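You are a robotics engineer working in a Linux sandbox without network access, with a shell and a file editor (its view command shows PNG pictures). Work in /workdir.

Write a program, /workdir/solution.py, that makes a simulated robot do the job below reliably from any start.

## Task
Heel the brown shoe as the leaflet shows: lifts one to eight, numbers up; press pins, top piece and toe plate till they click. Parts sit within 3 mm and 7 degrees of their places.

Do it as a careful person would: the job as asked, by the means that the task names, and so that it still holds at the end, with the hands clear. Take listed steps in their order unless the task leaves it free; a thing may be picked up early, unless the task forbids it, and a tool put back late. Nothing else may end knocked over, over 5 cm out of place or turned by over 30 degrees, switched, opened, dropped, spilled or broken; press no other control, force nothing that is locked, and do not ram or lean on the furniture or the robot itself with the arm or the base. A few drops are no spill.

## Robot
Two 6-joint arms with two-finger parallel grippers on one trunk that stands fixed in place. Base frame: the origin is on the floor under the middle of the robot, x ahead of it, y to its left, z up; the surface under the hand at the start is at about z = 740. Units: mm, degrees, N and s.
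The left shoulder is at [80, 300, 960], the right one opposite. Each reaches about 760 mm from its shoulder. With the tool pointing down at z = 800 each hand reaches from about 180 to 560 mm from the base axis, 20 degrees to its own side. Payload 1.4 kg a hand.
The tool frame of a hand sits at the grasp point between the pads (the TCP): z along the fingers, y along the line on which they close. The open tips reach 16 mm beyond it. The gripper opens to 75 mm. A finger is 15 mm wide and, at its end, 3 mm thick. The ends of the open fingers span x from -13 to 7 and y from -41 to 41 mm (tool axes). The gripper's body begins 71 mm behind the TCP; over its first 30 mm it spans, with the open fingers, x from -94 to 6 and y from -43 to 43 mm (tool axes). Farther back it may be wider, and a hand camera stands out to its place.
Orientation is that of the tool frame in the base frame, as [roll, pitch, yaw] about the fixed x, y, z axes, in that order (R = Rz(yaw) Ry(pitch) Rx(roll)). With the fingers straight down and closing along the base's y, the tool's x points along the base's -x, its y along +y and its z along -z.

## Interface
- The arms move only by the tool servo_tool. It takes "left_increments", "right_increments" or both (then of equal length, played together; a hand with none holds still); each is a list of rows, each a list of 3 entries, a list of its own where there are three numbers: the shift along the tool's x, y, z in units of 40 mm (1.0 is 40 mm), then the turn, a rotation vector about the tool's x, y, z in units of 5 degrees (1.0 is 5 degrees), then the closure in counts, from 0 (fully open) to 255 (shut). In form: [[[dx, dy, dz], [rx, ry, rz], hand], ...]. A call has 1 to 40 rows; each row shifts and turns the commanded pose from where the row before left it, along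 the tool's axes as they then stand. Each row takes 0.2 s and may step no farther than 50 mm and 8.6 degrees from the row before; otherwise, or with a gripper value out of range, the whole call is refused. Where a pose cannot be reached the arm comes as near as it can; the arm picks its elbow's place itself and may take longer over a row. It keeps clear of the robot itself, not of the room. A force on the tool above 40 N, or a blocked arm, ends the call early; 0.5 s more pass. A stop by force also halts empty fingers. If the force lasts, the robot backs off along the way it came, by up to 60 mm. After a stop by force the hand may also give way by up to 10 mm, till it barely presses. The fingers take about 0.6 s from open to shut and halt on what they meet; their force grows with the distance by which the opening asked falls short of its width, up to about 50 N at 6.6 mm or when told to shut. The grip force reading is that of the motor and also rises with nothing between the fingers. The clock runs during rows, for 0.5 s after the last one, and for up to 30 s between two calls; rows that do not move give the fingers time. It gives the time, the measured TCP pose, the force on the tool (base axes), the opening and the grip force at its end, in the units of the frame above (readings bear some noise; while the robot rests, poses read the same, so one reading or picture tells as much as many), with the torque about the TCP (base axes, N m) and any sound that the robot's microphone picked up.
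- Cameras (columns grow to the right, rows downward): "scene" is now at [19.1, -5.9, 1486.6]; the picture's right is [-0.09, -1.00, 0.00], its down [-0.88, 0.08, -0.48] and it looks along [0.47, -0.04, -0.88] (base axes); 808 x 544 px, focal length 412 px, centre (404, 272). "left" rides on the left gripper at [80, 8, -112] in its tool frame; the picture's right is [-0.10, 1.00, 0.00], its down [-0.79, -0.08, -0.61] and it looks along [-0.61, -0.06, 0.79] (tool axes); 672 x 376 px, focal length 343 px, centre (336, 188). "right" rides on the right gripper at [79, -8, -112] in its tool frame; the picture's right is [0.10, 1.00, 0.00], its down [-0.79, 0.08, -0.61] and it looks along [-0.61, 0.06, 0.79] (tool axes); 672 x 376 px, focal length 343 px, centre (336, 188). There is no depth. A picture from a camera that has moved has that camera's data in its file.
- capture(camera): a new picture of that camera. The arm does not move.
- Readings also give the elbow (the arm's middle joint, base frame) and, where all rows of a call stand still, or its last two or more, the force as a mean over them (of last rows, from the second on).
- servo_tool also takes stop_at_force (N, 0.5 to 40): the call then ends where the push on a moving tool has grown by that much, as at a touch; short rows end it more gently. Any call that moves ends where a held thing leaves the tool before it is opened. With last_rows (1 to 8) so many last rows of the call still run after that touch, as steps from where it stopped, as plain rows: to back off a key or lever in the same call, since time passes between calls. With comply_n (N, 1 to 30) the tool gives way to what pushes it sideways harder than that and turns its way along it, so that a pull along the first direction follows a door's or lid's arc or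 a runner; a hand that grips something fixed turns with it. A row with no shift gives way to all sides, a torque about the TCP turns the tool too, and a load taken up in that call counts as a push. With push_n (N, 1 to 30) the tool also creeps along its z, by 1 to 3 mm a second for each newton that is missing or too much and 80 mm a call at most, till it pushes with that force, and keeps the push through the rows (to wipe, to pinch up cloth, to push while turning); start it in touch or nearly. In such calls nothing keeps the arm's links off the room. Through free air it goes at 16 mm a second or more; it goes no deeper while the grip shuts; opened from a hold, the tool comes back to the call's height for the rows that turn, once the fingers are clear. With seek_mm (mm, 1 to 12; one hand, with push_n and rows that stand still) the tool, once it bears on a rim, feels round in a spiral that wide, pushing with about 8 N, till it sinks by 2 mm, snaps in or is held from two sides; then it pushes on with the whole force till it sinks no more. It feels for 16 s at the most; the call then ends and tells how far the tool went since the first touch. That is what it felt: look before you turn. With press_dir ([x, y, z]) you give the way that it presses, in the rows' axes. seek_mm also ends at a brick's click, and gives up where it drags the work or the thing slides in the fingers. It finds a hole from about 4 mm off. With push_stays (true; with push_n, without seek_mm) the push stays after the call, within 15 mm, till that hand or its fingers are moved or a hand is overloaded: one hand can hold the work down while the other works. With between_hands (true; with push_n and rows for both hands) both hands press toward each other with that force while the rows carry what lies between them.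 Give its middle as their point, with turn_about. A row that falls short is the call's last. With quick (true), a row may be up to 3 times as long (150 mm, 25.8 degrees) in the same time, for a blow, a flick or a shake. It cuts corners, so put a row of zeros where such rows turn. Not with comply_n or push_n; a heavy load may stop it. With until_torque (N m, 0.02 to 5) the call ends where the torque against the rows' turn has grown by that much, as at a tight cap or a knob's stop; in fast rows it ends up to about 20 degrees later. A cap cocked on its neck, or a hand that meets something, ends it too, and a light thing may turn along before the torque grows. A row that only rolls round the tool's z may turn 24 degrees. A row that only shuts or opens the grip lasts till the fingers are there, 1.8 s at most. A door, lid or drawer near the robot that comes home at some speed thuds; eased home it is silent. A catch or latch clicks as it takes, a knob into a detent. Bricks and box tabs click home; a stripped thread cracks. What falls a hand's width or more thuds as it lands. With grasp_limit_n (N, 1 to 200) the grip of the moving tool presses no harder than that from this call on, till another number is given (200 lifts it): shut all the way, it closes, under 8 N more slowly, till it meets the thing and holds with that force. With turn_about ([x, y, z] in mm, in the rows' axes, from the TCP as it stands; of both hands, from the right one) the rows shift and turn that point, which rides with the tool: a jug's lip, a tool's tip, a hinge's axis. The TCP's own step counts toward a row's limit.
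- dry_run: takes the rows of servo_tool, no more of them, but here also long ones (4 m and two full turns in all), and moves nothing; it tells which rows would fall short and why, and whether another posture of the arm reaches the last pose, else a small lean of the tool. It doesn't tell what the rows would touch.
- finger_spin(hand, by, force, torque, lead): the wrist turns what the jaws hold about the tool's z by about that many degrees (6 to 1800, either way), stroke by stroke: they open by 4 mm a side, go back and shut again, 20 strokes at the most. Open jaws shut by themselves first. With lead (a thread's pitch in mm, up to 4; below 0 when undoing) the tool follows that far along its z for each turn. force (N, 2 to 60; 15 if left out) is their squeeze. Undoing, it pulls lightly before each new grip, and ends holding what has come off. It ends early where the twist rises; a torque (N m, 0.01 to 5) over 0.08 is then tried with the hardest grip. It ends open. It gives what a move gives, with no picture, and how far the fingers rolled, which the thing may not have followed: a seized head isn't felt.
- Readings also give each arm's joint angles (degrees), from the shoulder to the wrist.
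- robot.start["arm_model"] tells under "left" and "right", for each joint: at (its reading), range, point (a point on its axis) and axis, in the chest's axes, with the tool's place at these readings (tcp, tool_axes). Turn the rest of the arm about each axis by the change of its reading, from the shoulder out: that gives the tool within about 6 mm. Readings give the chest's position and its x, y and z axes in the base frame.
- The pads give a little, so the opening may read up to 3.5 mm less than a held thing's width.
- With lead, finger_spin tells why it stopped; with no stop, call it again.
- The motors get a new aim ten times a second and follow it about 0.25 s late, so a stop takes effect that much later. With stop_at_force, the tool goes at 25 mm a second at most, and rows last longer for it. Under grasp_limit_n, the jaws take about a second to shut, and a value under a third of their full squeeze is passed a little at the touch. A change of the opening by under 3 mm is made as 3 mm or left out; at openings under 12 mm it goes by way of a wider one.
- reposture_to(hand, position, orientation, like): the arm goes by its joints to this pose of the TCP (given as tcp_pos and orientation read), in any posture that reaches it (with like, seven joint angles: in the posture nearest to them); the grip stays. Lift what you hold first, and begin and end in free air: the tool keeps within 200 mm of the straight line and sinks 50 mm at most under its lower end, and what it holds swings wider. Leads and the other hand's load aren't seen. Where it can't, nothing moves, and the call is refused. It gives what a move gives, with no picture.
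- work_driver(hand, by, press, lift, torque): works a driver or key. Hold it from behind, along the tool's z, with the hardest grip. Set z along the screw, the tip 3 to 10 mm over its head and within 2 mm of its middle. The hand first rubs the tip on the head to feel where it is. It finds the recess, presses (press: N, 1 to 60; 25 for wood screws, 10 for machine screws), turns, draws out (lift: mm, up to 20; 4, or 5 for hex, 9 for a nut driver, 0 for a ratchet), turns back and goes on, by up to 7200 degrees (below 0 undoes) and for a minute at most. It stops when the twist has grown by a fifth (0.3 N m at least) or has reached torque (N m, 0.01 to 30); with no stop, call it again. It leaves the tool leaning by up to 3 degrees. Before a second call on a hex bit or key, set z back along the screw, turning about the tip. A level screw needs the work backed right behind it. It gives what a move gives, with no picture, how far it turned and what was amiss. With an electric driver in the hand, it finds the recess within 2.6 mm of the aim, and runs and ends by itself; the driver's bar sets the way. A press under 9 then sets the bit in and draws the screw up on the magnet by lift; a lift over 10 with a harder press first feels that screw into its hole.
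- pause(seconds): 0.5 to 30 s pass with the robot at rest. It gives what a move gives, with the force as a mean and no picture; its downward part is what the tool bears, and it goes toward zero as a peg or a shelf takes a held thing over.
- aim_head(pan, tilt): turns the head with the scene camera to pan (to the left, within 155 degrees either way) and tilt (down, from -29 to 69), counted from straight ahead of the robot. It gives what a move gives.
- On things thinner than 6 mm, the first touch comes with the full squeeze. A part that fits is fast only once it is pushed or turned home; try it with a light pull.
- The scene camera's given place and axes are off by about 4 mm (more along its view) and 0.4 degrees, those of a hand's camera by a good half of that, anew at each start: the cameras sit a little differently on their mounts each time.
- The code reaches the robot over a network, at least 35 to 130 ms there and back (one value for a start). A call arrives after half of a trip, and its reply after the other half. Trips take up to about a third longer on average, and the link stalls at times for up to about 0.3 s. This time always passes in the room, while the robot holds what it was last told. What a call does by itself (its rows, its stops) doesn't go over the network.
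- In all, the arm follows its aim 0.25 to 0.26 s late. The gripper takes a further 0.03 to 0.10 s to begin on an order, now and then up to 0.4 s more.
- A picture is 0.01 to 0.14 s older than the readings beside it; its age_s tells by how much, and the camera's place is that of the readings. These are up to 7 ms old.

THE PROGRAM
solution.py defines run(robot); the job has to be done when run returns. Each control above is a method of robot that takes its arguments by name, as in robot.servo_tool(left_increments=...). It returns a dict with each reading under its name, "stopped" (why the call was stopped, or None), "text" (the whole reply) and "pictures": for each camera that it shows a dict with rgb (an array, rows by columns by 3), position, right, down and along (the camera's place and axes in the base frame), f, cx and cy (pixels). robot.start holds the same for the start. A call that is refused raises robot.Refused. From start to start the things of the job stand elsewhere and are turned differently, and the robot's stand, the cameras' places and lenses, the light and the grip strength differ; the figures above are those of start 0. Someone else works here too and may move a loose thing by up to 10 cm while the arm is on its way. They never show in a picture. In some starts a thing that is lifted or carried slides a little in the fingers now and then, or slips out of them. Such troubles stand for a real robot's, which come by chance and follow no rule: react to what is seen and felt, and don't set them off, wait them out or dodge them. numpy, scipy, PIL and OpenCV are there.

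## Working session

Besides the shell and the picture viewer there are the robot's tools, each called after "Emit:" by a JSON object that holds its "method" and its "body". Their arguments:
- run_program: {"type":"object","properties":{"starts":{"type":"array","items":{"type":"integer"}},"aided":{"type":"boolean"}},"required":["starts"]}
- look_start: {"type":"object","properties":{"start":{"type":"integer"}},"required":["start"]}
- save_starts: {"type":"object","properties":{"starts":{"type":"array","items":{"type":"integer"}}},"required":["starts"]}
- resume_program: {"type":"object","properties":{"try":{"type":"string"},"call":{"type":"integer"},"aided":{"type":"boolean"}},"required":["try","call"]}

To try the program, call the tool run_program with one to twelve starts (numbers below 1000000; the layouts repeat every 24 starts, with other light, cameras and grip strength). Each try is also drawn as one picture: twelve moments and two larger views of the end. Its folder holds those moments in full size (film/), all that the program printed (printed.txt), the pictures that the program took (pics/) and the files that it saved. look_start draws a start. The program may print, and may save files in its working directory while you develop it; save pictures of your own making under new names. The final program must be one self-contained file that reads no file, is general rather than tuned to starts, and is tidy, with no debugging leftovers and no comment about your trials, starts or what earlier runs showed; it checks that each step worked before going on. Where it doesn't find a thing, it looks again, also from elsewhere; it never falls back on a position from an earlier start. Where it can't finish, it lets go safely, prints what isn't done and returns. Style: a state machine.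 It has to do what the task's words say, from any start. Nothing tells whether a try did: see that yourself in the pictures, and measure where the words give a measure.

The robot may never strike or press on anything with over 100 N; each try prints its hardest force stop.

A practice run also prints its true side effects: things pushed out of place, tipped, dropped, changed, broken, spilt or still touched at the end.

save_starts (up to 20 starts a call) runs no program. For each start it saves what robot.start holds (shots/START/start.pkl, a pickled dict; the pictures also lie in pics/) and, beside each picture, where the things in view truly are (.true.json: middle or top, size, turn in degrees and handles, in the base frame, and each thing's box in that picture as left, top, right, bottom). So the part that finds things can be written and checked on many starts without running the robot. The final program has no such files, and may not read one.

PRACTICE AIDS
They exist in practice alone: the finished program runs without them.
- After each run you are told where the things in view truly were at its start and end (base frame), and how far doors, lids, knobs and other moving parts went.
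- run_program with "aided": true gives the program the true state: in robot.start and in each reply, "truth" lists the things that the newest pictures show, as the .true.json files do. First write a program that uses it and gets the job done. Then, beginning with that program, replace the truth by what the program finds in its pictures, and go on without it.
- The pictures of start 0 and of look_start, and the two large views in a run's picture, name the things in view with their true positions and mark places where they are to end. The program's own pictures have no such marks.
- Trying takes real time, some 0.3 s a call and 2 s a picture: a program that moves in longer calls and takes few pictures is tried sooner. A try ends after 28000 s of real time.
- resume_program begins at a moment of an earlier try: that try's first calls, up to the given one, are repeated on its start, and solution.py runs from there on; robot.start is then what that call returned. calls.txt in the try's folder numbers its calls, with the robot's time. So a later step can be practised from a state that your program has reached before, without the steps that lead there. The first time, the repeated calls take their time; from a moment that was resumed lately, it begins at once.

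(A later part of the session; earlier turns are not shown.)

```bash
cd /workdir; cat src/4_*.py
```

```text
# ---------------------------------------------------------------- arms and things, as estimated

class Chain:
    """The kinematics of one arm, as its readings give them."""

    def __init__(self, start, side):
        model = start["arm_model"][side]
        self.joints = [index for index, (low, high) in enumerate(model["range"]) if high > low]
        chest = pose(squared_up(start["chest axes"]), start["chest position"])
        self.zero, self.limits, points, axes = (
            np.array(model[key], float)[self.joints] for key in ("at", "range", "point", "axis"))
        self.points, self.axes = carry(chest, points), unit(axes @ chest[:3, :3].T)
        self.tool = chest @ pose(squared_up(model["tool_axes"]), model["tcp"])

    def forward(self, angles):
        """The tool's pose, and its motion about the origin for one degree of each joint."""
        rotation, position, axes, points = np.eye(3), np.zeros(3), [], []
        for axis, point, angle in zip(self.axes, self.points, angles - self.zero):
            axes.append(rotation @ axis)
            points.append(rotation @ point + position)
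            rotation = rotation @ turn(axis * angle)
            position = points[-1] - rotation @ point
        return pose(rotation, position) @ self.tool, np.c_[np.cross(points, axes) * RAD, axes].T

    def solve(self, goal, angles=None):
        """Joint angles for a pose of the tool, near the given ones, or None."""
        if angles is None:
            angles = np.r_[heading(goal[:3, 3] - 150 * goal[:3, 2] - self.points[0]) * self.axes[0, 2], self.zero[1:]]
        for _ in range(25):
            tool, motion = self.forward(angles)
            miss = step_between(tool, goal)
            if np.abs(miss).max() < 0.005:
                return angles
            weights = np.array([1, 1, 1, 4, 4, 4])
            slopes = adjoint(inverse(tool)) @ motion * weights[:, None]
            change = np.linalg.solve(slopes.T @ slopes + 0.01 * np.eye(6), slopes.T @ (miss * weights))
            angles = angles + change * min(1, 25 / np.abs(change).max())
        return None


class Filter:
    """A Kalman filter over all unknown errors."""

    def __init__(self):
        self.values, self.spread = np.zeros(0), np.zeros((0, 0))

    def add(self, doubts):
        slots = slice(len(self.values), len(self.values) + len(doubts))
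        self.values, self.spread = np.pad(self.values, (0, len(doubts))), np.pad(self.spread, (0, len(doubts)))
        self.fade(slots, 0, doubts)
        return slots

    def fade(self, slots, kept, doubts):
        """Keeps that share of what is known about the slots and adds new doubt."""
        kept = np.broadcast_to(kept, len(doubts))
        self.values[slots] *= kept
        self.spread[slots] *= kept[:, None]
        self.spread[:, slots] *= kept
        self.spread[slots, slots] += np.diag(np.square(doubts))

    def relation(self, viewer, body):
        """The body's pose in the viewer's frame, and how it steps with each unknown."""
        (origin, origin_slopes), (frame, slopes) = viewer.estimate(), body.estimate()
        return inverse(origin) @ frame, adjoint(inverse(frame)) @ (slopes - origin_slopes)

    def learn(self, camera, body, match, most_oddness=40):
        """Takes in a match unless it is at odds with what is known."""
        before = self.values.copy()
        for _ in range(3):
            frame, slopes = self.relation(camera, body)
            news = step_between(frame, match.frame) + match.pull + slopes @ (self.values - before)
            weight = np.linalg.inv(slopes @ self.spread @ slopes.T + match.spread)
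            gain = self.spread @ slopes.T @ weight
            self.values = before + gain @ news
        if news @ weight @ news > most_oddness:
            self.values = before
            return False
        self.spread -= gain @ slopes @ self.spread
        self.spread = (self.spread + self.spread.T) / 2
        return True

    def estimate(self):
        """The room itself, as the parent of all that lies free."""
        return np.eye(4), np.zeros((6, len(self.values)))


class Body:
    """Something with an uncertain pose on a parent: the room, a hand or another body."""

    def __init__(self, knowledge, name, shape):
        self.knowledge, self.name, self.shape = knowledge, name, shape
        self.slots = knowledge.add(np.zeros(6))
        self.parent = self.local = self.last_seen = None
        self.face_down = False

    def put(self, parent, local, doubts):
        self.parent, self.local = parent, local
        self.knowledge.fade(self.slots, 0, doubts)

    def loosen(self, doubts):
        self.knowledge.fade(self.slots, 1, doubts)

    def forget(self):
        """Gives up its place, and only remembers where to begin a search."""
        self.parent, self.last_seen = None, self.frame

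    def hand_to(self, parent, doubts):
        """Leaves the body where it is, but lets it ride with another parent from now on."""
        knowledge = self.knowledge
        mapping = np.eye(len(knowledge.values))
        self.local, mapping[self.slots] = knowledge.relation(parent, self)
        self.parent = parent
        knowledge.values[self.slots] = 0
        knowledge.spread = mapping @ knowledge.spread @ mapping.T
        self.loosen(doubts)

    def estimate(self):
        if not self.parent:
            return self.last_seen, self.knowledge.estimate()[1]
        origin, slopes = self.parent.estimate()
        frame = origin @ self.local @ step(self.knowledge.values[self.slots])
        slopes[:, self.slots] += adjoint(frame)
        return frame, slopes

    @property
    def frame(self):
        return self.estimate()[0]

    @property
    def located(self):
        return self.parent.located if isinstance(self.parent, Body) else self.parent is not None


class Hand:
    """Where a hand truly is: its readings, with joint offsets, sag, slack and a shifted base."""
    SLACK = np.array([0.15, 0.1, 0.1, 0.15, 0.15, 0.15])

    def __init__(self, knowledge, start, side):
        self.knowledge, self.name, self.shape = knowledge, side, Fingers()
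        self.chain = Chain(start, side)
        self.offsets = knowledge.add([0.6, 1.5, 1.5, 3.5, 1.5, 2.0])
        self.sag = knowledge.add([0, 0.8, 1.2, 1.5, 1.0, 1.5])
        self.slack = knowledge.add(self.SLACK)
        self.base = knowledge.add([12, 8, 10])
        self.read(start)
        self.last_angles = self.angles
        shot = start["pictures"][side]
        lens = pose(squared_up([shot["right"], shot["down"], shot["along"]]), shot["position"])
        self.camera = Body(knowledge, "camera", None)
        self.camera.put(self, inverse(self.reading) @ lens, [1.4, 1.4, 2.7, 0.25, 0.25, 0.25])

    def read(self, reply):
        position, (roll, pitch, yaw), angles = (np.array(reply[f"{self.name}_{key}"], float).tolist()
                                                for key in ("tcp_pos", "orientation", "joint angles"))
        self.posture = {"position": position, "orientation": [roll, pitch, yaw], "like": angles}
        self.reading = shift(*position) @ spin(z=yaw) @ spin(y=pitch) @ spin(x=roll)
        angles = np.array(angles)[self.chain.joints]
        solved = self.chain.solve(self.reading, angles)
        self.angles = angles if solved is None else solved
        self.opening = self.shape.opening = reply[self.name + "_opening"]

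    def drift(self):
        """The slack in the joints changes as they move."""
        moved = np.abs(self.angles - self.last_angles)
        lost = np.full(6, 0.01 + (np.linalg.norm(moved) / 25) ** 2)
        lost[0] += 0.03 + 2 * moved[0]
        kept = np.exp(-lost)
        self.knowledge.fade(self.slack, kept, self.SLACK * np.sqrt(1 - kept ** 2))
        self.last_angles = self.angles

    def loosen(self):
        """Lets the next pictures correct what has been learned about the arm."""
        self.knowledge.fade(self.offsets, 1, [0.2, 0.4, 0.4, 0.8, 0.4, 0.5])
        self.knowledge.fade(self.base, 1, [3, 3, 3])

    def levers(self, angles):
        tool, motion = self.chain.forward(angles)
        return (adjoint(shift(*-tool[:3, 3])) @ motion)[2] / 7

    def joint_errors(self, levers):
        values = self.knowledge.values
        return values[self.offsets] + values[self.slack] + values[self.sag] * levers

    def estimate(self, angles=None):
        angles = self.angles if angles is None else angles
        levers = self.levers(angles)
        tool, motion = self.chain.forward(angles + self.joint_errors(levers))
        base = shift(*self.knowledge.values[self.base])
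        slopes = np.zeros((6, len(self.knowledge.values)))
        slopes[:, self.offsets] = slopes[:, self.slack] = adjoint(base) @ motion
        slopes[:, self.sag] = slopes[:, self.offsets] * levers
        slopes[:3, self.base] = np.eye(3)
        return base @ tool, slopes

    @property
    def frame(self):
        return self.estimate()[0]

    def angles_for(self, goal):
        """The readings at which the tool truly has that pose, or None."""
        angles = self.chain.solve(shift(*-self.knowledge.values[self.base]) @ goal)
        if angles is None:
            return None
        rough = angles - self.joint_errors(self.levers(angles))
        return angles - self.joint_errors(self.levers(rough))


class World:
    """All the things of the job, and how pictures tell where they are."""
    TIPS = [(0, 0), (15, 0), (-15, 0), (0, 15), (0, -15), (40, 0), (-40, 0)]  # how a lost part may lean

    def __init__(self):
        self.room = Filter()
        self.things = {name: Body(self.room, name, shape) for name, shape in SHAPES.items()}
        self.shoe, self.block = self.things["shoe"], self.things["block"]
        self.buried = set()

    def known(self):
        return [thing for thing in self.things.values() if thing.located and thing not in self.buried]

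    def hidden(self, hand, picture, body):
        """A mask of what hides the body: the fingers and all things that reach higher."""
        def top(thing):
            return thing.frame[2, 3] if thing is self.shoe else carry(thing.frame, thing.shape.corners)[:, 2].max()

        front = []
        if body is not hand:
            level = top(body) + 2
            front = [thing for thing in self.things.values() if thing.located and top(thing) > level]
            if body.parent is not hand or body.name in PINS:
                front.append(hand)
        view = inverse(hand.camera.frame)
        return picture.cover([carry(view @ other.frame, hull) for other in front for hull in other.shape.hulls()])

    def expected(self, hand, body):
        """The body's pose in the camera's frame, and its covariance."""
        frame, slopes = self.room.relation(hand.camera, body)
        return frame, slopes @ self.room.spread @ slopes.T

    def match(self, hand, picture, body):
        return picture.fit(body.shape, *self.expected(hand, body), self.hidden(hand, picture, body))

    def track(self, hand, picture, body, least=None):
        """Looks for the body where it is expected; tells whether it is there.
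        The less its place is known, the more of it has to be seen."""
        if not least:
            vague = np.trace(self.expected(hand, body)[1][:3, :3]) > 6 ** 2
            least = (0.78, 0.3) if vague else (0.6, 0.1 if body is self.shoe else 0.2)
        match = self.match(hand, picture, body)
        return bool(match and match.better_than(*least) and self.room.learn(hand.camera, body, match))

    def follow(self, hand, picture, body):
        """Looks for a body that may have slid or tipped a little; tells whether it is found."""
        before = self.room.spread.copy()
        for share in (0.3, 1):
            body.loosen(share * self.play_of(body))
            if self.track(hand, picture, body, (0.73, 0.25)):
                return True
        self.room.spread = before
        return False

    def play_of(self, body):
        """How far a body may slide and turn unnoticed, by what holds it."""
        if body in (self.shoe, self.block):
            return np.array([6, 6, 0.2 if body is self.shoe else 4, 0.3, 0.3, 5])
        if body.parent is self.room:
            lean = 0.3 if body.last_seen is None else 10
            return np.array([6, 6, 4, lean, lean, 5])
        if isinstance(body.parent, Hand):
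            return np.array([5, 5, 4, 10, 10, 0] if body.name in PINS else [1, 5, 3, 12, 4, 5])
        return np.array([0.5, 0.5, 4, 3, 3, 0] if body.name in PINS else [1, 1, 10, 5, 5, 3])

    def track_all(self, hand, picture, watched=()):
        """Tracks the things in view, first those that are most in view. Gives those that were found.
        What merely lies about, and is not watched, counts only where it shows clearly."""
        view, nothing = inverse(hand.camera.frame), picture.cover([])
        shown = {thing: picture.shows(carry(view @ thing.frame, thing.shape.corners), nothing).mean()
                 for thing in self.known()
                 if np.linalg.norm((view @ thing.frame)[:3, 3]) < (260 if thing.name in PINS else 450)}
        order = sorted(shown, key=lambda thing: (thing.parent is not self.room, -shown[thing]))
        least = {thing: (0.8, 0.5) for thing in order if thing.parent is self.room and thing not in (self.shoe, *watched)}
        return [thing for thing in order if shown[thing] and self.track(hand, picture, thing, least.get(thing))]

    def stack(self):
        return [self.things[name] for name in LIFTS if self.things[name].parent is self.shoe]

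    def jostle(self):
        """After a touch the shoe may have shifted, and its pins may lean with the lifts on them."""
        self.shoe.loosen([1, 1, 0, 0, 0, 0.5])
        stack = self.stack()
        height = len(stack) * LIFT_PITCH
        self.buried = set(stack[:-1])
        if stack:
            stack[-1].put(self.shoe, shift(z=height), [1.5, 1.5, 0.3, 0.4, 0.4, 5])
        for name, x in zip(PINS, (-HOLE_X, HOLE_X)):
            pin = self.things[name]
            if pin.parent is self.shoe:
                pin.put(self.shoe, shift(x, 0, -PIN_DEPTH), [0.1, 0.1, 0.3, 1.1, 1.1, 0])
                pin.shape.sunk = PIN_DEPTH + height
                if stack:
                    play = adjoint(shift(z=pin.shape.sunk)) * [0.25, 0.25, 50, 50, 50, 1000]
                    self.room.learn(stack[-1], pin, Match(shift(x, 0, -pin.shape.sunk), play @ play.T))

    def pin_tops(self):
        """How the tops of the two pins are shifted and turned on the shoe."""
        first, second = (carry(inverse(self.shoe.frame) @ self.things[name].frame, PIN_LENGTH * UP) for name in PINS)
        return shift(*(first + second)[:2] / 2) @ spin(z=heading(second - first))

    def passes_for(self, thing, match, face, frame):
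        """Whether what shows that outline and face in that place is the thing itself."""
        if thing.name in LIFTS and face == thing.shape.face:
            return True
        if face == BLANK:
            return thing.last_seen is not None and match.better_than(0.87, 0.85)
        if face != thing.shape.face or match.share < (0.87 if thing is self.shoe else 0.8):
            return False
        if face in ("black", "grey") and not (  # the stand has these colours too
                self.shoe.parent and (np.abs((inverse(self.shoe.frame) @ frame)[:3, 3] - STAND[0]) > STAND[1]).any()):
            return False
        return all(np.linalg.norm((other.frame - frame)[:3, 3]) > 15 for other in self.known()
                   if other.parent is self.room and other is not self.block)

    def verify(self, hand, picture, thing, guesses, doubts):
        """Takes the best of the guessed places of a flat thing, if it is seen in any."""
        sightings = []
        for guess in guesses:
            thing.put(self.room, guess, doubts)
            match, hidden = self.match(hand, picture, thing), self.hidden(hand, picture, thing)
            thing.parent = None
            face = match and match.better_than(0.72, 0.65) and picture.face(thing.shape, match.frame, hidden)
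            if face and self.passes_for(thing, match, face, guess):
                sightings.append((match, face, guess))
                if match.share > 0.93:
                    break
        for match, face, guess in sorted(sightings, key=lambda sighting: -sighting[0].share):
            thing.put(self.room, guess, [40, 40, *doubts[2:5], 15])
            thing.face_down = face == BLANK
            if self.room.learn(hand.camera, thing, match, 20):
                return
            thing.parent = None

    def discover(self, hand, picture):
        """Searches the whole picture for the flat things whose places are not known.
        A part that has been lost may also lie askew, or up on the shoe."""
        hidden = picture.cover([carry(inverse(hand.camera.frame) @ hand.frame, hull) for hull in hand.shape.hulls()])

        def places(things, height, cell=2, camera_tip=0, count=4):
            return picture.candidates(hand.camera.frame @ spin(x=camera_tip), hidden,
                                      [thing.shape for thing in things], BOARD_Z + height, cell, count)

        for camera_tip in (0, 2, -2, 4, -4):
            if not self.shoe.parent:
                self.verify(hand, picture, self.shoe, *places([self.shoe], SEAT_HEIGHT, 5, camera_tip),
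                            [5, 5, 0.5, 0.2, 0.2, 5])
        parts = [self.things[name] for name in (*LIFTS, "top piece", "toe plate") if not self.things[name].parent]
        new = [part for part in parts if part.last_seen is None]
        for part, guesses in zip(new, new and places(new, 11)):
            self.verify(hand, picture, part, guesses, [2, 2, 6, 0.2, 0.2, 5])
        if not self.block.parent:
            self.verify(hand, picture, self.block, *places([self.block], BLOCK_HEIGHT), [2, 2, 0.5, 0.2, 0.2, 5])
        for part in parts:
            if part not in new:
                middle = shift(*part.shape.middle)
                frames = [frame for height in (8, 20, *SEAT_HEIGHT + np.array([10, 26, 42]))
                          for frame in places([part], height, count=2)[0]]
                guesses = [frame @ middle @ spin(*tip) @ inverse(middle) for tip in self.TIPS for frame in frames]
                self.verify(hand, picture, part, guesses, [2, 2, 7, 8, 8, 5])
```

```bash
cd /workdir; cat src/5_*.py src/6_*.py
```

```text
# ---------------------------------------------------------------- moving an arm

class Setback(Exception):
    """A step did not work out."""


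class Missing(Setback):
    """A thing is not where it was expected."""

    def __init__(self, thing, how="not where it was expected"):
        super().__init__(f"the {thing.name} is {how}")
        self.thing = thing


class DeadEnd(Setback):
    """Another try would not help."""


def raised(frame, height):
    return shift(z=height) @ frame


def hand_pose(point, yaw, tilt):
    """The tool's pose with the fingertips at the point, leaning forward by tilt toward yaw."""
    return shift(*point) @ spin(z=yaw) @ spin(y=180 - tilt) @ shift(*-FINGERTIP)


class Arm(Hand):
    """Moves a hand whose joints are soft and stick: far, finely, and with a given force."""
    STIFFNESS = np.array([80, 80, 80, 10, 10, 10]) * RAD  # N m for each degree
    STICKING = np.array([0.3, 0.9, -0.9, 0.6, 0.45, 0.45])  # lead at which a joint breaks loose
    DROOP = np.array([0, 0.15, 0.22, 0, 0, 0])
    SHAKE = (2, -1.8, 1.6, -1.45, 1.3, -1.15, 1, -0.85, 0)
    SHOULDER = np.eye(6)[1]

    def __init__(self, robot, knowledge, side):
        super().__init__(knowledge, robot.start, side)
        self.robot = robot
        self.other = None
        self.aim, self.aim_angles = self.reading, self.angles
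        self.astray = False  # after a stop of either arm, the aim is known only roughly
        self.wrist_lead = 8.5  # the robot takes a wrist that lags much more as blocked
        self.closure = 0
        self.clicks = 0
        self.outward = np.sign(self.chain.points[0][1])
        self.berth = 250  # how far to its side the hand waits while the other one works

    def comfort(self, angles):
        """Degrees to spare before a joint's limit, a stretched elbow, or the camera meeting the trunk."""
        if angles is None:
            return -np.inf
        low, high = self.chain.limits.T
        x, _, z = (self.chain.forward(angles)[0] @ self.camera.local)[:3, 3]
        off_trunk = max(x - 190, min(x - 135, z - 870))
        return min((angles - low).min(), (high - angles).min(), angles[2] - 32, 5 + off_trunk / 2)

    def facing(self, frame):
        """The yaw at which the hand points from its shoulder to that place."""
        return heading(frame[:3, 3] - self.chain.points[0])

    def send(self, frames, **options):
        """Aims at the poses in turn; tells whether all of them were played."""
        rows = []
        for frame in frames:
            count = int(np.ceil(max(np.linalg.norm(step_between(self.aim, frame).reshape(2, 3), axis=1) / (48, 8.4))))
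            for left in range(max(count, 1), 0, -1):
                change = step_between(self.aim, frame) / left
                change = np.r_[change[:3].round(1), change[3:].round(2)]  # as fine as the robot takes it
                rows.append([(change[:3] / 40).tolist(), (change[3:] / 5).tolist(), self.closure])
                self.aim = self.aim @ step(change)
        for first in range(0, len(rows), 40):
            try:
                reply = self.robot.servo_tool(**{self.name + "_increments": rows[first:first + 40]}, **options)
            except self.robot.Refused as refusal:
                raise DeadEnd(f"a move was refused ({refusal})") from refusal
            self.read(reply)
            self.clicks += sum(str(reply.get("heard")).count(sound) for sound in ("snap", "click"))
            if reply["stopped"] or "out of reach" in reply["text"]:
                for arm in (self, self.other):
                    arm.read(reply)
                    arm.aim, arm.aim_angles, arm.astray = arm.reading, arm.angles, True
                return False
        return True

    def renew_aim(self):
        """In free air, makes the present pose the robot's aim."""
        with contextlib.suppress(self.robot.Refused):
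            reply = self.robot.reposture_to(hand=self.name, **self.posture)
            self.aim, self.aim_angles, self.astray = self.reading, self.angles, False
            self.read(reply)

    def play(self, path, **options):
        self.aim_angles = path[-1]
        if not self.send([self.chain.forward(angles)[0] for angles in path], **options):
            raise Setback("the arm was stopped")

    def line(self, start, end, pace=38):
        """Joint angles from start to end, about pace millimetres of the tool apart."""
        change = step_between(self.chain.forward(start)[0], self.chain.forward(end)[0]).reshape(2, 3)
        count = int(max(np.linalg.norm(change, axis=1) * (1, 5)) / pace) + 1
        return list(np.linspace(start, end, count + 1)[1:])

    def settle(self, goal, shaken=range(6), by_way_of=()):
        """Brings the joints to the goal. A fading shake frees those named from their friction."""
        way = np.zeros(6) if len(by_way_of) else goal - self.angles
        shaken = np.isin(range(6), shaken)
        aim = goal - self.DROOP + np.where(shaken, 0, 0.9 * np.abs(self.STICKING) * np.sign(way))
        self.play([*by_way_of] + [aim - way * max(0, 0.7 - 0.25 * index) + self.STICKING * shaken * size
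                                  for index, size in enumerate(self.SHAKE)])

    def approach(self, goal, spot, leeway, rounds=3):
        """Brings the spot (a frame on the tool) to the goal, with as few joints as will do it."""
        for _ in range(rounds):
            frame, slopes = self.estimate()
            miss = step_between(frame @ spot, goal) / leeway
            if np.abs(miss).max() < 1:
                return
            slopes = adjoint(inverse(frame @ spot)) @ slopes[:, self.offsets] / np.array(leeway)[:, None]
            for joints in ([3, 4, 5], [2, 3, 4, 5], [1, 2, 3, 4, 5], [0, 2, 3, 4, 5], [0, 1, 2, 3, 4, 5]):
                part = slopes[:, joints]
                change = np.linalg.solve(part.T @ part + 0.003 * np.eye(len(joints)), part.T @ miss)
                if np.abs(miss - part @ change).max() < 0.6:
                    break
            angles = self.angles.copy()
            angles[joints] += change
            self.settle(angles, [j for j in joints if j != 1 or abs(angles[1] - self.angles[1]) < 0.6])

    def swung(self, frame, height):
        """Where a frame on the hand gets to when the shoulder alone raises it by that height."""
        motion = adjoint(inverse(frame)) @ self.estimate()[1][:, self.offsets] @ self.SHOULDER
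        return frame @ step(motion * height / (frame[2, :3] @ motion[:3]))

    def swing(self, height):
        """Raises or lowers the hand gently by its shoulder alone, which keeps it true sideways.
        Gives the height that is still missing, as when something is in the way."""
        lever = 7 * self.levers(self.angles)[1]
        way, aim = np.sign(height / lever), self.angles - self.DROOP
        goal, lead = self.angles[1] + height / lever, self.STICKING[1]
        for _ in range(3):
            aim[1] = goal - self.DROOP[1] + way * lead
            self.play([aim - self.SHOULDER * (goal - self.angles[1]) * share for share in (0.6, 0.3, 0)])
            missing = way * (goal - self.angles[1])
            if missing < 0.12 or lead > 1.5:
                break
            lead += missing
        return missing * abs(lever)

    def bear(self, force):
        """Lets the fingertips push down with that force, slanted outward if the wrist needs relief."""
        frame, slopes = self.estimate()
        leads = (adjoint(shift(*-carry(frame, FINGERTIP))) @ slopes[:, self.offsets])[:3] / RAD / 1000 / self.STIFFNESS
        down, outward = -force * UP @ leads, turn(UP * self.facing(frame))[:, 0] @ leads
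        lead = down - outward * max(down[3] - self.wrist_lead, 0) / outward[3]
        self.play(self.line(self.aim_angles, self.angles - self.DROOP + lead, 15))

    def push(self, most):
        """Pushes down harder and harder, up to that force, and eases off. Tells whether it clicked."""
        before, start = self.clicks, self.frame
        try:
            for force in range(4, most + 1, 4):
                clicked = self.clicks > before
                self.bear(force)
                if clicked or np.linalg.norm((self.frame - start)[:2, 3]) > 6 + 0.35 * force:
                    break
            self.bear(force / 3)
        except Setback:
            self.wrist_lead *= 0.8
        self.bear(0)
        return self.clicks > before

    def grip(self, opening, **options):
        self.closure = int(round(255 * (1 - np.clip(opening / 75, 0, 1))))
        self.play([self.aim_angles], **options)


# ---------------------------------------------------------------- getting about and looking

class Bench:
    """Both arms over the board: free ways for them, and looking for things."""
    BODY = np.array([*itertools.product((-95, -45, 7), (-44, 0, 44), (-71, -100)),
                     *itertools.product((-74, -14), (-30, 30), (-140, -180)),
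                     *itertools.product((65, 98), (-25, 25), (-95, -125))], float)
    FINGER_BACKS = [(x, 24, z) for x, z in ((7, -56), (-20, -56), (-45, -56), (-70, -70), (-94, -85))]
    CLEAR = 20.0
    # Where the left hand looks from (x, y, z, yaw, tilt); the right one mirrors it.
    FIRST_VIEWS = [(430, 200, 960, -10, 5), (300, 50, 950, 0, 0), (440, 90, 980, -15, 10)]
    MORE_VIEWS = [(400, 20, 1010, -10, 10), (480, 120, 1000, -25, 20), (330, 230, 960, 0, 0), (270, 120, 950, 0, 0)]

    def __init__(self, robot):
        self.robot = robot
        self.world = World()
        self.things, self.shoe, self.block = self.world.things, self.world.shoe, self.world.block
        self.pins = [self.things[name] for name in PINS]
        self.arms = [Arm(robot, self.world.room, side) for side in ("left", "right")]
        self.arms[1].other, self.arms[0].other = self.arms
        self.parked = set()

    def load(self, arm):
        return next((thing for thing in self.things.values() if thing.parent is arm), None)

    def bulk(self, opening):
        """Points on the hand, without the fingers' ends."""
        return np.vstack([self.BODY, *both_fingers(self.FINGER_BACKS, opening)])

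    def room_for(self, points):
        """A function that tells how far these points of the tool, at a pose, are from all obstacles."""
        ways = np.array([turn(UP * angle)[:, 0] for angle in range(0, 360, 15)] + [UP])
        obstacles = [] if self.shoe.frame is None else [carry(self.shoe.frame, self.shoe.shape.outline + 9 * UP)]
        obstacles += [carry(pin.frame, pin.shape.corners) for pin in self.pins if pin.parent is self.block]
        extents = [(obstacle @ ways.T).max(0) for obstacle in obstacles]

        def room(frame):
            along = carry(frame, points) @ ways.T
            return min([along[:, -1].min() - BOARD_Z - 17, *((along - extent).max(1).min() for extent in extents)])
        return room

    def way_out(self, arm, angles, room):
        """Joint angles that lead straight up from the given ones until the hand is clear."""
        path, frame = [angles], arm.estimate(angles)[0]
        while room(frame) < self.CLEAR + 5 and len(path) < 16:
            higher = arm.angles_for(raised(frame, 15))
            if arm.comfort(higher) < 2:
                higher = path[-1] - 2 * arm.SHOULDER
            path.append(higher)
            frame = arm.estimate(higher)[0]
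        return path

    def route(self, arm, goal):
        """Joint angles that lead over all obstacles to the goal angles."""
        load = self.load(arm)
        room = self.room_for(np.vstack([self.bulk(arm.opening), *both_fingers(FINGER_HULL, arm.opening),
                                        carry(load.local, load.shape.corners) if load else FINGERTIP]))
        out, back = self.way_out(arm, arm.angles, room), self.way_out(arm, goal, room)
        least_comfort = min(7, arm.comfort(out[-1]), arm.comfort(back[-1])) - 1

        @functools.cache
        def free(start, end):
            return all(room(arm.estimate(angles)[0]) > self.CLEAR and arm.comfort(angles) >= least_comfort
                       for angles in arm.line(np.array(start), np.array(end), 20))

        bends = [np.array([0, -back_by, fold * back_by, 0, 0, 0])
                 for back_by in (0, 6, 12, 18, 25, 33) for fold in (0, 0.6)]
        for first, second in sorted(itertools.product(bends[1:], repeat=2), key=lambda pair: np.abs(pair).sum()):
            stops = [out[-1], out[-1] + first, back[-1] + second, back[-1]]
            legs = [(start, end) for start, end in zip(stops, stops[1:]) if np.any(start != end)]
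            if all(free(tuple(start), tuple(end)) for start, end in legs):
                return out[1:] + [angles for leg in legs for angles in arm.line(*leg)] + back[::-1]
        raise Setback("there is no free way for the hand")

    def choose_berths(self):
        """Each hand waits at its side, but not beyond the things, where furniture may stand."""
        for arm in self.arms:
            extent = max((arm.outward * thing.frame[1, 3] for thing in self.world.known()), default=0)
            arm.berth = np.clip(extent - 25, 200, 350)
        self.parked.clear()

    def park(self, arm):
        if arm not in self.parked:
            arm.play(self.route(arm, arm.angles_for(hand_pose((290, arm.outward * arm.berth, 960), 0, 10))))
            self.parked.add(arm)

    def travel(self, arm, goal, exactly=False):
        """Takes the tool to the goal pose, with the other arm out of the way."""
        angles = None if goal is None else arm.angles_for(goal)
        if arm.comfort(angles) < 1:
            raise Setback("the place is out of reach")
        self.park(arm.other)
        self.parked.discard(arm)
        if exactly:
            arm.settle(angles, by_way_of=self.route(arm, angles))
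        else:
            arm.play(self.route(arm, angles))
        if arm.astray:
            arm.renew_aim()

    def picture(self, arm):
        arm.drift()
        return Picture(self.robot.capture(camera=arm.name)["pictures"][arm.name])

    def expect(self, arm, *things):
        """Takes a picture and learns from it. The things named have to be about where they were."""
        load = self.load(arm)
        if load:
            load.loosen([0.15, 0.15, 0.15, 0.4, 0.4, 0.4])
        picture = self.picture(arm)
        seen = self.world.track_all(arm, picture, things)
        seen += [thing.parent for thing in seen if thing.name not in PINS]
        for thing in things:
            if thing not in seen and not self.world.follow(arm, picture, thing):
                raise Missing(thing)
        return picture

    def mistrust(self, thing):
        """The thing was not seen in its place, so it has moved, or the arms' errors are misjudged."""
        for arm in self.arms:
            arm.loosen()
        if thing.parent is self.block:
            self.block.forget()
        elif thing.parent not in self.arms:
            thing.forget()

    def viewpoint(self, arm, point, yaw, tilt=0):
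        """A pose with the fingertips at the point, tilted no more than the reach demands."""
        poses = (hand_pose(point, yaw, more) for more in range(tilt, 56, 4))
        return next((frame for frame in poses if arm.comfort(arm.angles_for(frame)) > 5), None)

    def view_of(self, arm, point, distance, yaw=0):
        """A pose from which the camera sees the point beyond the fingertips, at that distance."""
        spot = shift(*-carry(arm.camera.local, distance * unit(np.array([0, -0.22, 1]))))
        poses = (pose(hand_pose(point, yaw, tilt)[:3, :3], point) @ spot for tilt in range(4, 56, 4))
        return next((frame for frame in poses if arm.comfort(arm.angles_for(frame)) > 10), None)

    def study(self, arm, picture):
        """Learns from the picture and searches it for all flat things whose places are not known."""
        self.world.track(arm, picture, arm)
        self.world.track_all(arm, picture)
        self.world.discover(arm, picture)

    def scan(self, arm, point, yaw=0, tilt=0):
        frame = self.viewpoint(arm, point, yaw, tilt)
        if frame is not None:
            self.travel(arm, frame)
            self.study(arm, self.picture(arm))

    def rise(self):
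        """Studies the first pictures and lifts both hands from where they stand."""
        for arm in self.arms:
            self.study(arm, Picture(self.robot.start["pictures"][arm.name]))
            higher = self.viewpoint(arm, carry(arm.frame, FINGERTIP) + (-30, 0, 90), 0)
            arm.play(arm.line(arm.angles, arm.angles_for(higher)))
        self.choose_berths()

    def sweep(self, views, wanted=()):
        """Looks over the board from those views with each hand, or until all wanted things are found."""
        for arm in self.arms[::-1]:
            for x, y, z, yaw, tilt in views:
                if not (wanted and all(thing.parent for thing in wanted)):
                    self.scan(arm, (x, arm.outward * y, z), arm.outward * yaw, tilt)

    def search(self, thing):
        """Looks for a thing around the place where it was last seen, then everywhere."""
        if thing.frame is not None:
            x, y = (thing.frame @ shift(*thing.shape.middle))[:2, 3]
            arm = max(self.arms, key=lambda arm: arm.outward * y)
            for ahead, aside, z in ((-50, 0, 960), (-120, -70, 960), (10, -50, 980)):
                if not thing.parent:
                    out = min(arm.outward * y + aside, arm.berth + 25)
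                    self.scan(arm, (x + ahead, arm.outward * out, z))
        self.sweep(self.FIRST_VIEWS + self.MORE_VIEWS, [thing])
        if not thing.parent:
            raise DeadEnd(f"the {thing.name} is nowhere to be seen")
```

```bash
cd /workdir; head -c 28000 src/7_*.py
```

```text
# ---------------------------------------------------------------- choosing an arm and a grip

class Seat(NamedTuple):
    """Where a part belongs, and how it gets there."""
    frame: np.ndarray
    entry: float = 0.0  # so far above its place it begins to engage
    bite: float = -4.0  # so much lower it has to get under a light touch


PIN_TOP = PIN_LENGTH - PIN_DEPTH
SEATS = {  # on the shoe, in the leaflet's order
    **{name: Seat(shift(x, 0, -PIN_DEPTH), PIN_DEPTH) for name, x in zip(PINS, (-HOLE_X, HOLE_X))},
    **{name: Seat(shift(z=(below + 1) * LIFT_PITCH), PIN_TOP - below * LIFT_PITCH, 3.2)
       for below, name in enumerate(LIFTS)},
    "top piece": Seat(shift(z=PIN_TOP - SOCKET_DEPTH + TOP_THICKNESS), SOCKET_DEPTH, 1.1),
    "toe plate": Seat(shift(*TOE + PLATE_THICKNESS * UP), PEG_LENGTH, 1.8)}


class Plan(NamedTuple):
    """Which arm takes a part, with which pose of the tool on the part, and where it puts it."""
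    arm: Arm
    grasp: np.ndarray
    base: Body
    seat: Seat


def opening_for(part):
    return 22 if part.name in PINS else min(part.shape.size[0] + 13, 75)


def grasps(arm, part, frame):
    """Poses of the tool on the part, each with its tilt. Flat parts are held by their two ends."""
    ahead = arm.facing(frame) - heading(frame[:3, 0])
    if part.name in PINS:
        point, yaws = 36 * UP, [ahead]
    else:
        point = part.shape.middle - UP * (0.4 if part.name == "toe plate" else 2.6)
        yaws = [yaw for yaw in (-90, 90) if np.cos((yaw - ahead) * RAD) > -0.6]
    return [(hand_pose(point, yaw, tilt), tilt) for yaw in yaws for tilt in range(-5, 50, 3)]


def strain(bench, arm, frame, height, room=None):
    """How awkward it is to work at that pose and up to that height above it; infinite if it can't be."""
    gap = room(frame) if room else np.inf
    apart = arm.outward * frame[1, 3] + arm.other.berth
    if gap < 4 or apart < 150:
        return np.inf
    comfort = min(arm.comfort(arm.angles_for(raised(frame, rise))) for rise in (0, height))
    return np.inf if comfort < 5 else 3 * max(16 - comfort, 0) + 1.5 * max(18 - gap, 0) + 2 * max(200 - apart, 0)


def easiest(bench, part, start, goals, shunned=()):
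    """The cost and plan of the easiest way from start to one of the goals (added cost, base, seat).
    Plans that are like the shunned ones count as less easy."""
    room = bench.room_for(bench.bulk(opening_for(part)))
    plans = []
    for arm in bench.arms:
        for grasp, tilt in grasps(arm, part, start):
            cost = abs(tilt - 22) * (1 if part.name in LIFTS else 2) + strain(bench, arm, start @ grasp, 40, room)
            cost += sum(10 + 20 * np.allclose(plan.grasp[2], grasp[2]) for plan in shunned if plan.arm is arm)
            for added, base, seat in goals if cost < np.inf else ():
                if part.name in PINS:
                    home = base.frame @ seat.frame
                    seat = seat._replace(frame=seat.frame @ spin(z=arm.facing(home) - heading((home @ grasp)[:3, 2])))
                added += strain(bench, arm, base.frame @ seat.frame @ grasp, seat.entry + 22, room)
                plans.append((cost + added, Plan(arm, grasp, base, seat)))
    return min(plans, key=lambda entry: entry[0], default=(np.inf, None))


def make_plan(bench, part, shunned):
    """The way to the part's seat, or else to the pin block, from where a new grip takes it on."""
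    home = (0, bench.shoe, SEATS[part.name])
    cost, plan = easiest(bench, part, part.frame, [home], shunned)
    detour = 200 if part.name == "toe plate" else 45
    if cost > detour and part.name not in PINS and np.linalg.norm((part.frame - bench.block.frame)[:2, 3]) > 30:
        square = heading(bench.shoe.frame[:3, 0]) - heading(bench.block.frame[:3, 0])
        rests = {yaw: Seat(shift(z=part.shape.thickness) @ spin(z=square + yaw) @ shift(*-part.shape.middle))
                 for yaw in (0, 40, -40, 80, -80)}
        goals = [(detour + 2 * abs(yaw) + easiest(bench, part, bench.block.frame @ rest.frame, [home])[0],
                  bench.block, rest) for yaw, rest in rests.items()]
        cost, plan = easiest(bench, part, part.frame, [home, *goals], shunned)
    if cost == np.inf:
        raise Missing(part, "out of reach")
    return plan


def pressing_pose(bench, part):
    """The arm that presses best on the part with its fingertips, and its tool's pose on the part."""
    choices = []
    for arm in bench.arms:
        yaw = -90 if part.name in LIFTS else arm.facing(part.frame) - heading(part.frame[:3, 0])
        for tilt in range(10, 47, 3):
            touch = hand_pose(FINGERTIP_RADIUS * UP, yaw, tilt)
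            choices.append((3 * tilt + strain(bench, arm, levelled(part.frame) @ touch, 20), arm, touch))
    return min(choices, key=lambda choice: choice[0])[1:]


# ---------------------------------------------------------------- the job

class State(enum.Enum):
    SURVEY = enum.auto()
    LOCATE = enum.auto()
    REACH = enum.auto()
    GRASP = enum.auto()
    OFFER = enum.auto()
    SLIDE = enum.auto()
    PUSH = enum.auto()
    RELEASE = enum.auto()
    CHECK = enum.auto()
    PRESS = enum.auto()
    ADVANCE = enum.auto()
    RECOVER = enum.auto()
    PUT_BACK = enum.auto()
    LEAVE = enum.auto()
    END = enum.auto()


class Job:
    """The state machine. Each state is a method that gives the next state or raises a Setback."""
    MOST_SETBACKS = 10
    # Where to aim, ahead and aside, as one offer after another misses. A held part looks a little too far off.
    AIMS = [(0.7, 0), (1.6, 0), (0, 0), (1, 0.8), (1, -0.8), (2.3, 0), (-0.8, 0),
            (0, 0.8), (0, -0.8), (1.8, 0.8), (1.8, -0.8)]

    def __init__(self, robot):
        self.bench = Bench(robot)
        self.to_do = [self.bench.things[name] for name in SEATS]
        self.arm = self.bench.arms[0]
        self.taken_at = self.setback = None
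        self.begin(self.to_do[0])

    def begin(self, part):
        self.part, self.plan, self.clicked, self.shunned = part, None, False, []
        self.setbacks = self.misses = self.touch_ups = 0

    def run(self, state=State.SURVEY):
        while state is not State.END and self.setbacks < self.MOST_SETBACKS + 3:
            try:
                state = getattr(self, state.name.lower())()
            except Setback as setback:
                self.setback, state = setback, State.RECOVER
                self.setbacks = max(self.setbacks + 1, self.MOST_SETBACKS * isinstance(setback, DeadEnd))
        if self.to_do:
            print(f"Stopped: {self.setback}. Not done: {', '.join(part.name for part in self.to_do)}.")

    def survey(self):
        self.bench.rise()
        self.bench.sweep(Bench.FIRST_VIEWS)
        self.bench.sweep(Bench.MORE_VIEWS, [thing for thing in self.bench.things.values() if thing.name not in PINS])
        self.bench.choose_berths()
        return State.LOCATE

    def locate(self):
        """Searches for what is needed and not known."""
        bench, part = self.bench, self.part
        for thing in (bench.shoe, bench.block):
            if not thing.located:
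                bench.search(thing)
        for pin, x in zip(bench.pins, (-BLOCK_HOLE_X, BLOCK_HOLE_X)):
            if pin.frame is None:
                pin.put(bench.block, shift(x, 0, -BLOCK_HEIGHT), [0.3, 0.3, 0.3, 1, 1, 0])
                pin.shape.sunk = BLOCK_HEIGHT
        if not part.located:
            bench.search(part)
        if part.parent is bench.shoe:
            return State.CHECK
        return State.OFFER if part.parent is self.arm else State.REACH

    def reach(self):
        """Brings the open fingers round the part; by touch, unless it stands free on its rest."""
        bench, part = self.bench, self.part
        self.plan = make_plan(bench, part, self.shunned)
        arm, grasp = self.arm, _ = self.plan[:2]
        arm.grip(opening_for(part))
        bench.travel(arm, raised(part.frame @ grasp, 35 if part.name in PINS else 24), exactly=True)
        bench.expect(arm, part)
        underside = carry(part.frame, part.shape.corners)[:, 2].min()
        if part.name in PINS or (abs(underside - BOARD_Z - REST_HEIGHT) < 4 and self.setbacks % 2 == 0
                                 and arm.comfort(arm.angles_for(part.frame @ grasp)) > 10):
            self.line_up(self.aim_of_grasp, [part], [1.2, 1.5, 0.8, 1.5, 3, 2.5], 0)
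        else:
            arm.swing(-self.line_up(lambda: self.aim_of_grasp(4), [part], [1.2, 1, 2.5, 1.5, 3, 2.5], 7) - 5)
        return State.GRASP

    def grasp(self):
        """Shuts the fingers on the part; a little higher each time that they meet its rest instead."""
        bench, part, (arm, grasp, _, _) = self.bench, self.part, self.plan
        for rise in np.arange(0, 3, 0.55):
            if rise:
                arm.grip(opening_for(part))
                arm.approach(*self.aim_of_grasp(rise), [1.5, 1.5, 0.25, 1.5, 3, 2.5])
            arm.grip(0, grasp_limit_n=200 if part.name in (*PINS, "top piece") else 20)
            if not 0.7 < arm.opening - part.shape.size[0] < 4:
                break
        if not self.holds():
            raise Missing(part)
        self.taken_at = arm.frame
        if part.name in PINS:
            part.loosen([0.3, 0.3, 0.1, 1.5, 1.5, 0])
            bench.expect(arm)
            part.hand_to(arm, [0.4, 0.4, 0.3, 1, 1, 0])
            part.shape.sunk = 0
        else:
            part.hand_to(arm, [3, 1, 1.2, 3, 2, 4])
            squared_by_jaws = Match(inverse(grasp), np.diag(np.square([0.3, 20, 20, 30, 1.5, 0.7])))
            bench.world.room.learn(arm, part, squared_by_jaws)
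        return State.SLIDE if self.clicked else State.OFFER

    def offer(self):
        """Lowers the part lightly onto its place, and looks whether it has begun to go on."""
        bench, part, (arm, _, base, seat) = self.bench, self.part, self.plan
        goal, spot = self.aim_of_offer()
        bench.travel(arm, raised(goal, 22) @ inverse(spot), exactly=True)
        self.require_hold()
        bench.expect(arm, part, base)
        leeway = [0.5, 0.6, 3.5, 2.5, 1.5, 1.2] if seat.entry else [3, 2, 3, 3, 2, 4]
        if part.name in PINS:
            leeway = [0.6, 0.6, 3.5, 1.5, 1.5, 8]
        height = self.line_up(self.aim_of_offer, [part, base] if seat.entry else [], leeway, 8)
        arm.swing(-height - min(seat.entry, 7))
        if base is bench.block:
            return State.RELEASE
        bench.world.jostle()
        with contextlib.suppress(Missing):
            bench.expect(arm, part)
        if step_between(base.frame @ seat.frame, part.frame)[2] > seat.entry - seat.bite:
            return self.miss(f"the {part.name} does not go on")
        if part.name in LIFTS:
            return State.SLIDE
        return State.RELEASE if part.name == "toe plate" else State.PUSH

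    def slide(self):
        """Takes the held part down the pins as far as it has yet to go, and turns it square to the shoe."""
        arm, frame, home = self.arm, self.part.frame, self.bench.shoe.frame @ self.plan.seat.frame
        miss = step_between(home, frame)
        goal = raised(home, 2) if miss[2] > 6 else frame @ spin(z=-miss[5])
        angles = arm.angles_for(goal @ inverse(frame) @ arm.frame)
        if angles is not None:
            with contextlib.suppress(Setback):
                arm.play(arm.line(arm.aim_angles, angles, 8))
        return State.RELEASE

    def push(self):
        """Presses the held part home."""
        self.clicked = self.arm.push(28)
        if not self.clicked:
            return self.miss(f"the {self.part.name} does not click")
        if self.part.name in PINS:
            return State.RELEASE
        self.bench.expect(self.arm, self.part)
        return State.SLIDE

    def release(self):
        bench, part, (arm, _, base, seat) = self.bench, self.part, self.plan
        if base is bench.shoe:
            self.assume_seated()
        else:
            part.put(bench.world.room, base.frame @ seat.frame, [3, 3, 1, 0.5, 0.5, 4])
        arm.grip(arm.opening + 11)
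        return State.CHECK if base is bench.shoe else State.REACH

    def check(self):
        """Looks whether the part sits in its place."""
        part, seat = self.part, SEATS[self.part.name]
        if not any(self.seen_on_shoe(distance, yaw) for distance, yaw in ((205, 0), (190, -20), (230, 20))):
            raise Missing(part)
        miss = step_between(self.bench.shoe.frame @ seat.frame, part.frame)
        if not self.clicked and (miss[2] > seat.entry - seat.bite or np.linalg.norm(miss[:2]) > 4):
            part.hand_to(self.bench.world.room, np.ones(6))
            raise Setback(f"the {part.name} lies beside its place")
        if part.name == "top piece" and self.clicked and abs(miss[5]) > 4 + self.touch_ups:
            self.touch_ups += 1
            return State.REACH
        lies_flat = miss[2] < 1.5 + 0.5 * self.touch_ups and lean_of(step(miss)) < 3 + self.touch_ups
        return State.ADVANCE if self.clicked or (part.name in LIFTS and lies_flat) else State.PRESS

    def press(self):
        """Presses a flat part home with the fingertips; on a lift they straddle the pins."""
        bench, part = self.bench, self.part
        self.touch_ups += 1
        if self.touch_ups > 4:
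            raise DeadEnd(f"the {part.name} does not go home")
        arm, touch = self.arm, _ = pressing_pose(bench, part)
        tip = shift(*FINGERTIP)
        arm.grip(34 if part.name in LIFTS else 0)
        bench.travel(arm, raised(levelled(part.frame) @ touch, 20), exactly=True)
        bench.expect(arm, part)
        height = self.line_up(lambda: (levelled(part.frame) @ touch @ tip, tip), [], [1.5, 1.5, 3, 3, 4, 5], 7)
        arm.swing(-height - 1)
        self.clicked = arm.push(8 if part.name in LIFTS else 28)
        self.assume_seated()
        return State.CHECK

    def advance(self):
        """Ticks the part off and turns to the next."""
        self.to_do.remove(self.part)
        if not self.to_do:
            return State.LEAVE
        self.bench.world.jostle()
        self.bench.expect(self.arm)
        self.begin(self.to_do[0])
        return State.LOCATE

    def recover(self):
        """Gives up what has proved wrong, and gets the hand clear."""
        bench, arm, part = self.bench, self.arm, self.part
        if self.clicked and part.parent is arm:
            return State.RELEASE
        self.shunned += [self.plan] if self.plan else []
        if isinstance(self.setback, Missing) and not (self.setback.thing is part and self.clicked):
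            bench.mistrust(self.setback.thing)
        if part.parent is arm:
            arm.grip(0)
            if not self.holds():
                part.forget()
        if part.parent is not arm:
            arm.grip(opening_for(part))
        arm.swing(12)
        if part.parent is arm and (self.exhausted or self.setbacks % 2 == 0 and part.name in (*LIFTS, "top piece")):
            return State.PUT_BACK
        return State.LEAVE if self.exhausted or not self.to_do else State.LOCATE

    def put_back(self):
        """Lays the held part down where it was taken, for a fresh grip or for good."""
        arm, part = self.arm, self.part
        self.bench.travel(arm, raised(self.taken_at, 22), exactly=True)
        arm.approach(arm.swung(self.taken_at, 20), np.eye(4), [1, 1, 3, 2, 2, 2])
        arm.swing(self.taken_at[2, 3] - arm.frame[2, 3])
        part.put(self.bench.world.room, levelled(part.frame), [3, 3, 3, 2, 2, 4])
        arm.grip(arm.opening + 11)
        return State.LEAVE if self.exhausted else State.LOCATE

    def leave(self):
        for arm in (self.arm, self.arm.other):
            self.bench.park(arm)
        return State.END

    @property
    def exhausted(self):
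        return self.setbacks >= self.MOST_SETBACKS

    def holds(self):
        width = self.part.shape.size[0]
        return max(width - 5, width / 3) < self.arm.opening < width + 2

    def require_hold(self):
        if not self.holds():
            raise Setback(f"the {self.part.name} has slipped out of the fingers")

    def aim_of_grasp(self, rise=0):
        """Where the fingertips are to take the part, and their frame on the hand."""
        tip = shift(*FINGERTIP)
        return raised(self.part.frame @ self.plan.grasp @ tip, rise), tip

    def aim_of_offer(self):
        """Where the held part is to begin to engage, and its frame on the hand."""
        part, (arm, grasp, base, seat) = self.part, self.plan
        goal = raised(seat.frame, seat.entry)
        if seat.entry and part.name in (*LIFTS, "top piece"):
            goal = self.bench.world.pin_tops() @ goal
        ahead, aside = self.AIMS[self.misses % len(self.AIMS)]
        offset = turn(UP * heading(grasp[:3, 2])) @ (ahead, aside, 0)
        return base.frame @ goal @ shift(*offset), inverse(arm.frame) @ part.frame

    def miss(self, reason):
        """Draws back for another offer; every few misses count as a setback."""
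        self.misses += 1
        self.bench.world.jostle()
        if self.misses % 4 == 0:
            raise Setback(reason)
        self.arm.swing(10)
        return State.OFFER

    def assume_seated(self):
        shoe, part = self.bench.shoe, self.part
        part.put(shoe, SEATS[part.name].frame, [0.2, 0.2, 1, 1, 1, 0] if part.name in PINS else [1, 1, 2, 2, 2, 2.5])
        shoe.loosen([1, 1, 0, 0, 0, 0.5])
        if part.name in PINS:
            part.shape.sunk = PIN_DEPTH

    def seen_on_shoe(self, distance, yaw):
        """Whether the part, and not the lift under it, shows at its place from that distance and side."""
        bench, part, arm = self.bench, self.part, self.arm
        home = bench.shoe.frame @ SEATS[part.name].frame
        bench.travel(arm, bench.view_of(arm, (*home[:2, 3], bench.shoe.frame[2, 3] + 22), distance, yaw))
        try:
            picture = bench.expect(arm, bench.shoe, part)
        except Missing as missing:
            if missing.thing is part:
                return False
            raise
        return part.name not in LIFTS or picture.number(inverse(arm.camera.frame) @ part.frame) == part.shape.face

    def line_up(self, aim, watched, leeway, gap):
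        """Brings a frame on the hand to that gap over its goal, as the pictures show both.
        aim gives the goal and the frame. The result is the gap that was reached."""
        arm, leeway = self.arm, np.array(leeway)
        for patience in (1.1, 1.2, 1.3, 1.5, 1.7, 2, 2.5):
            goal, spot = aim()
            arm.approach(arm.swung(goal, gap), spot, leeway)
            self.bench.expect(arm, *watched)
            goal, spot = aim()
            height = (arm.frame @ spot - goal)[2, 3]
            miss = step_between(goal, raised(arm.swung(arm.frame @ spot, -height), height - gap))
            if (np.abs(miss) < patience * leeway).all():
                return height
        raise Setback("the hand does not come to rest in its place")


def run(robot):
    Job(robot).run()
```

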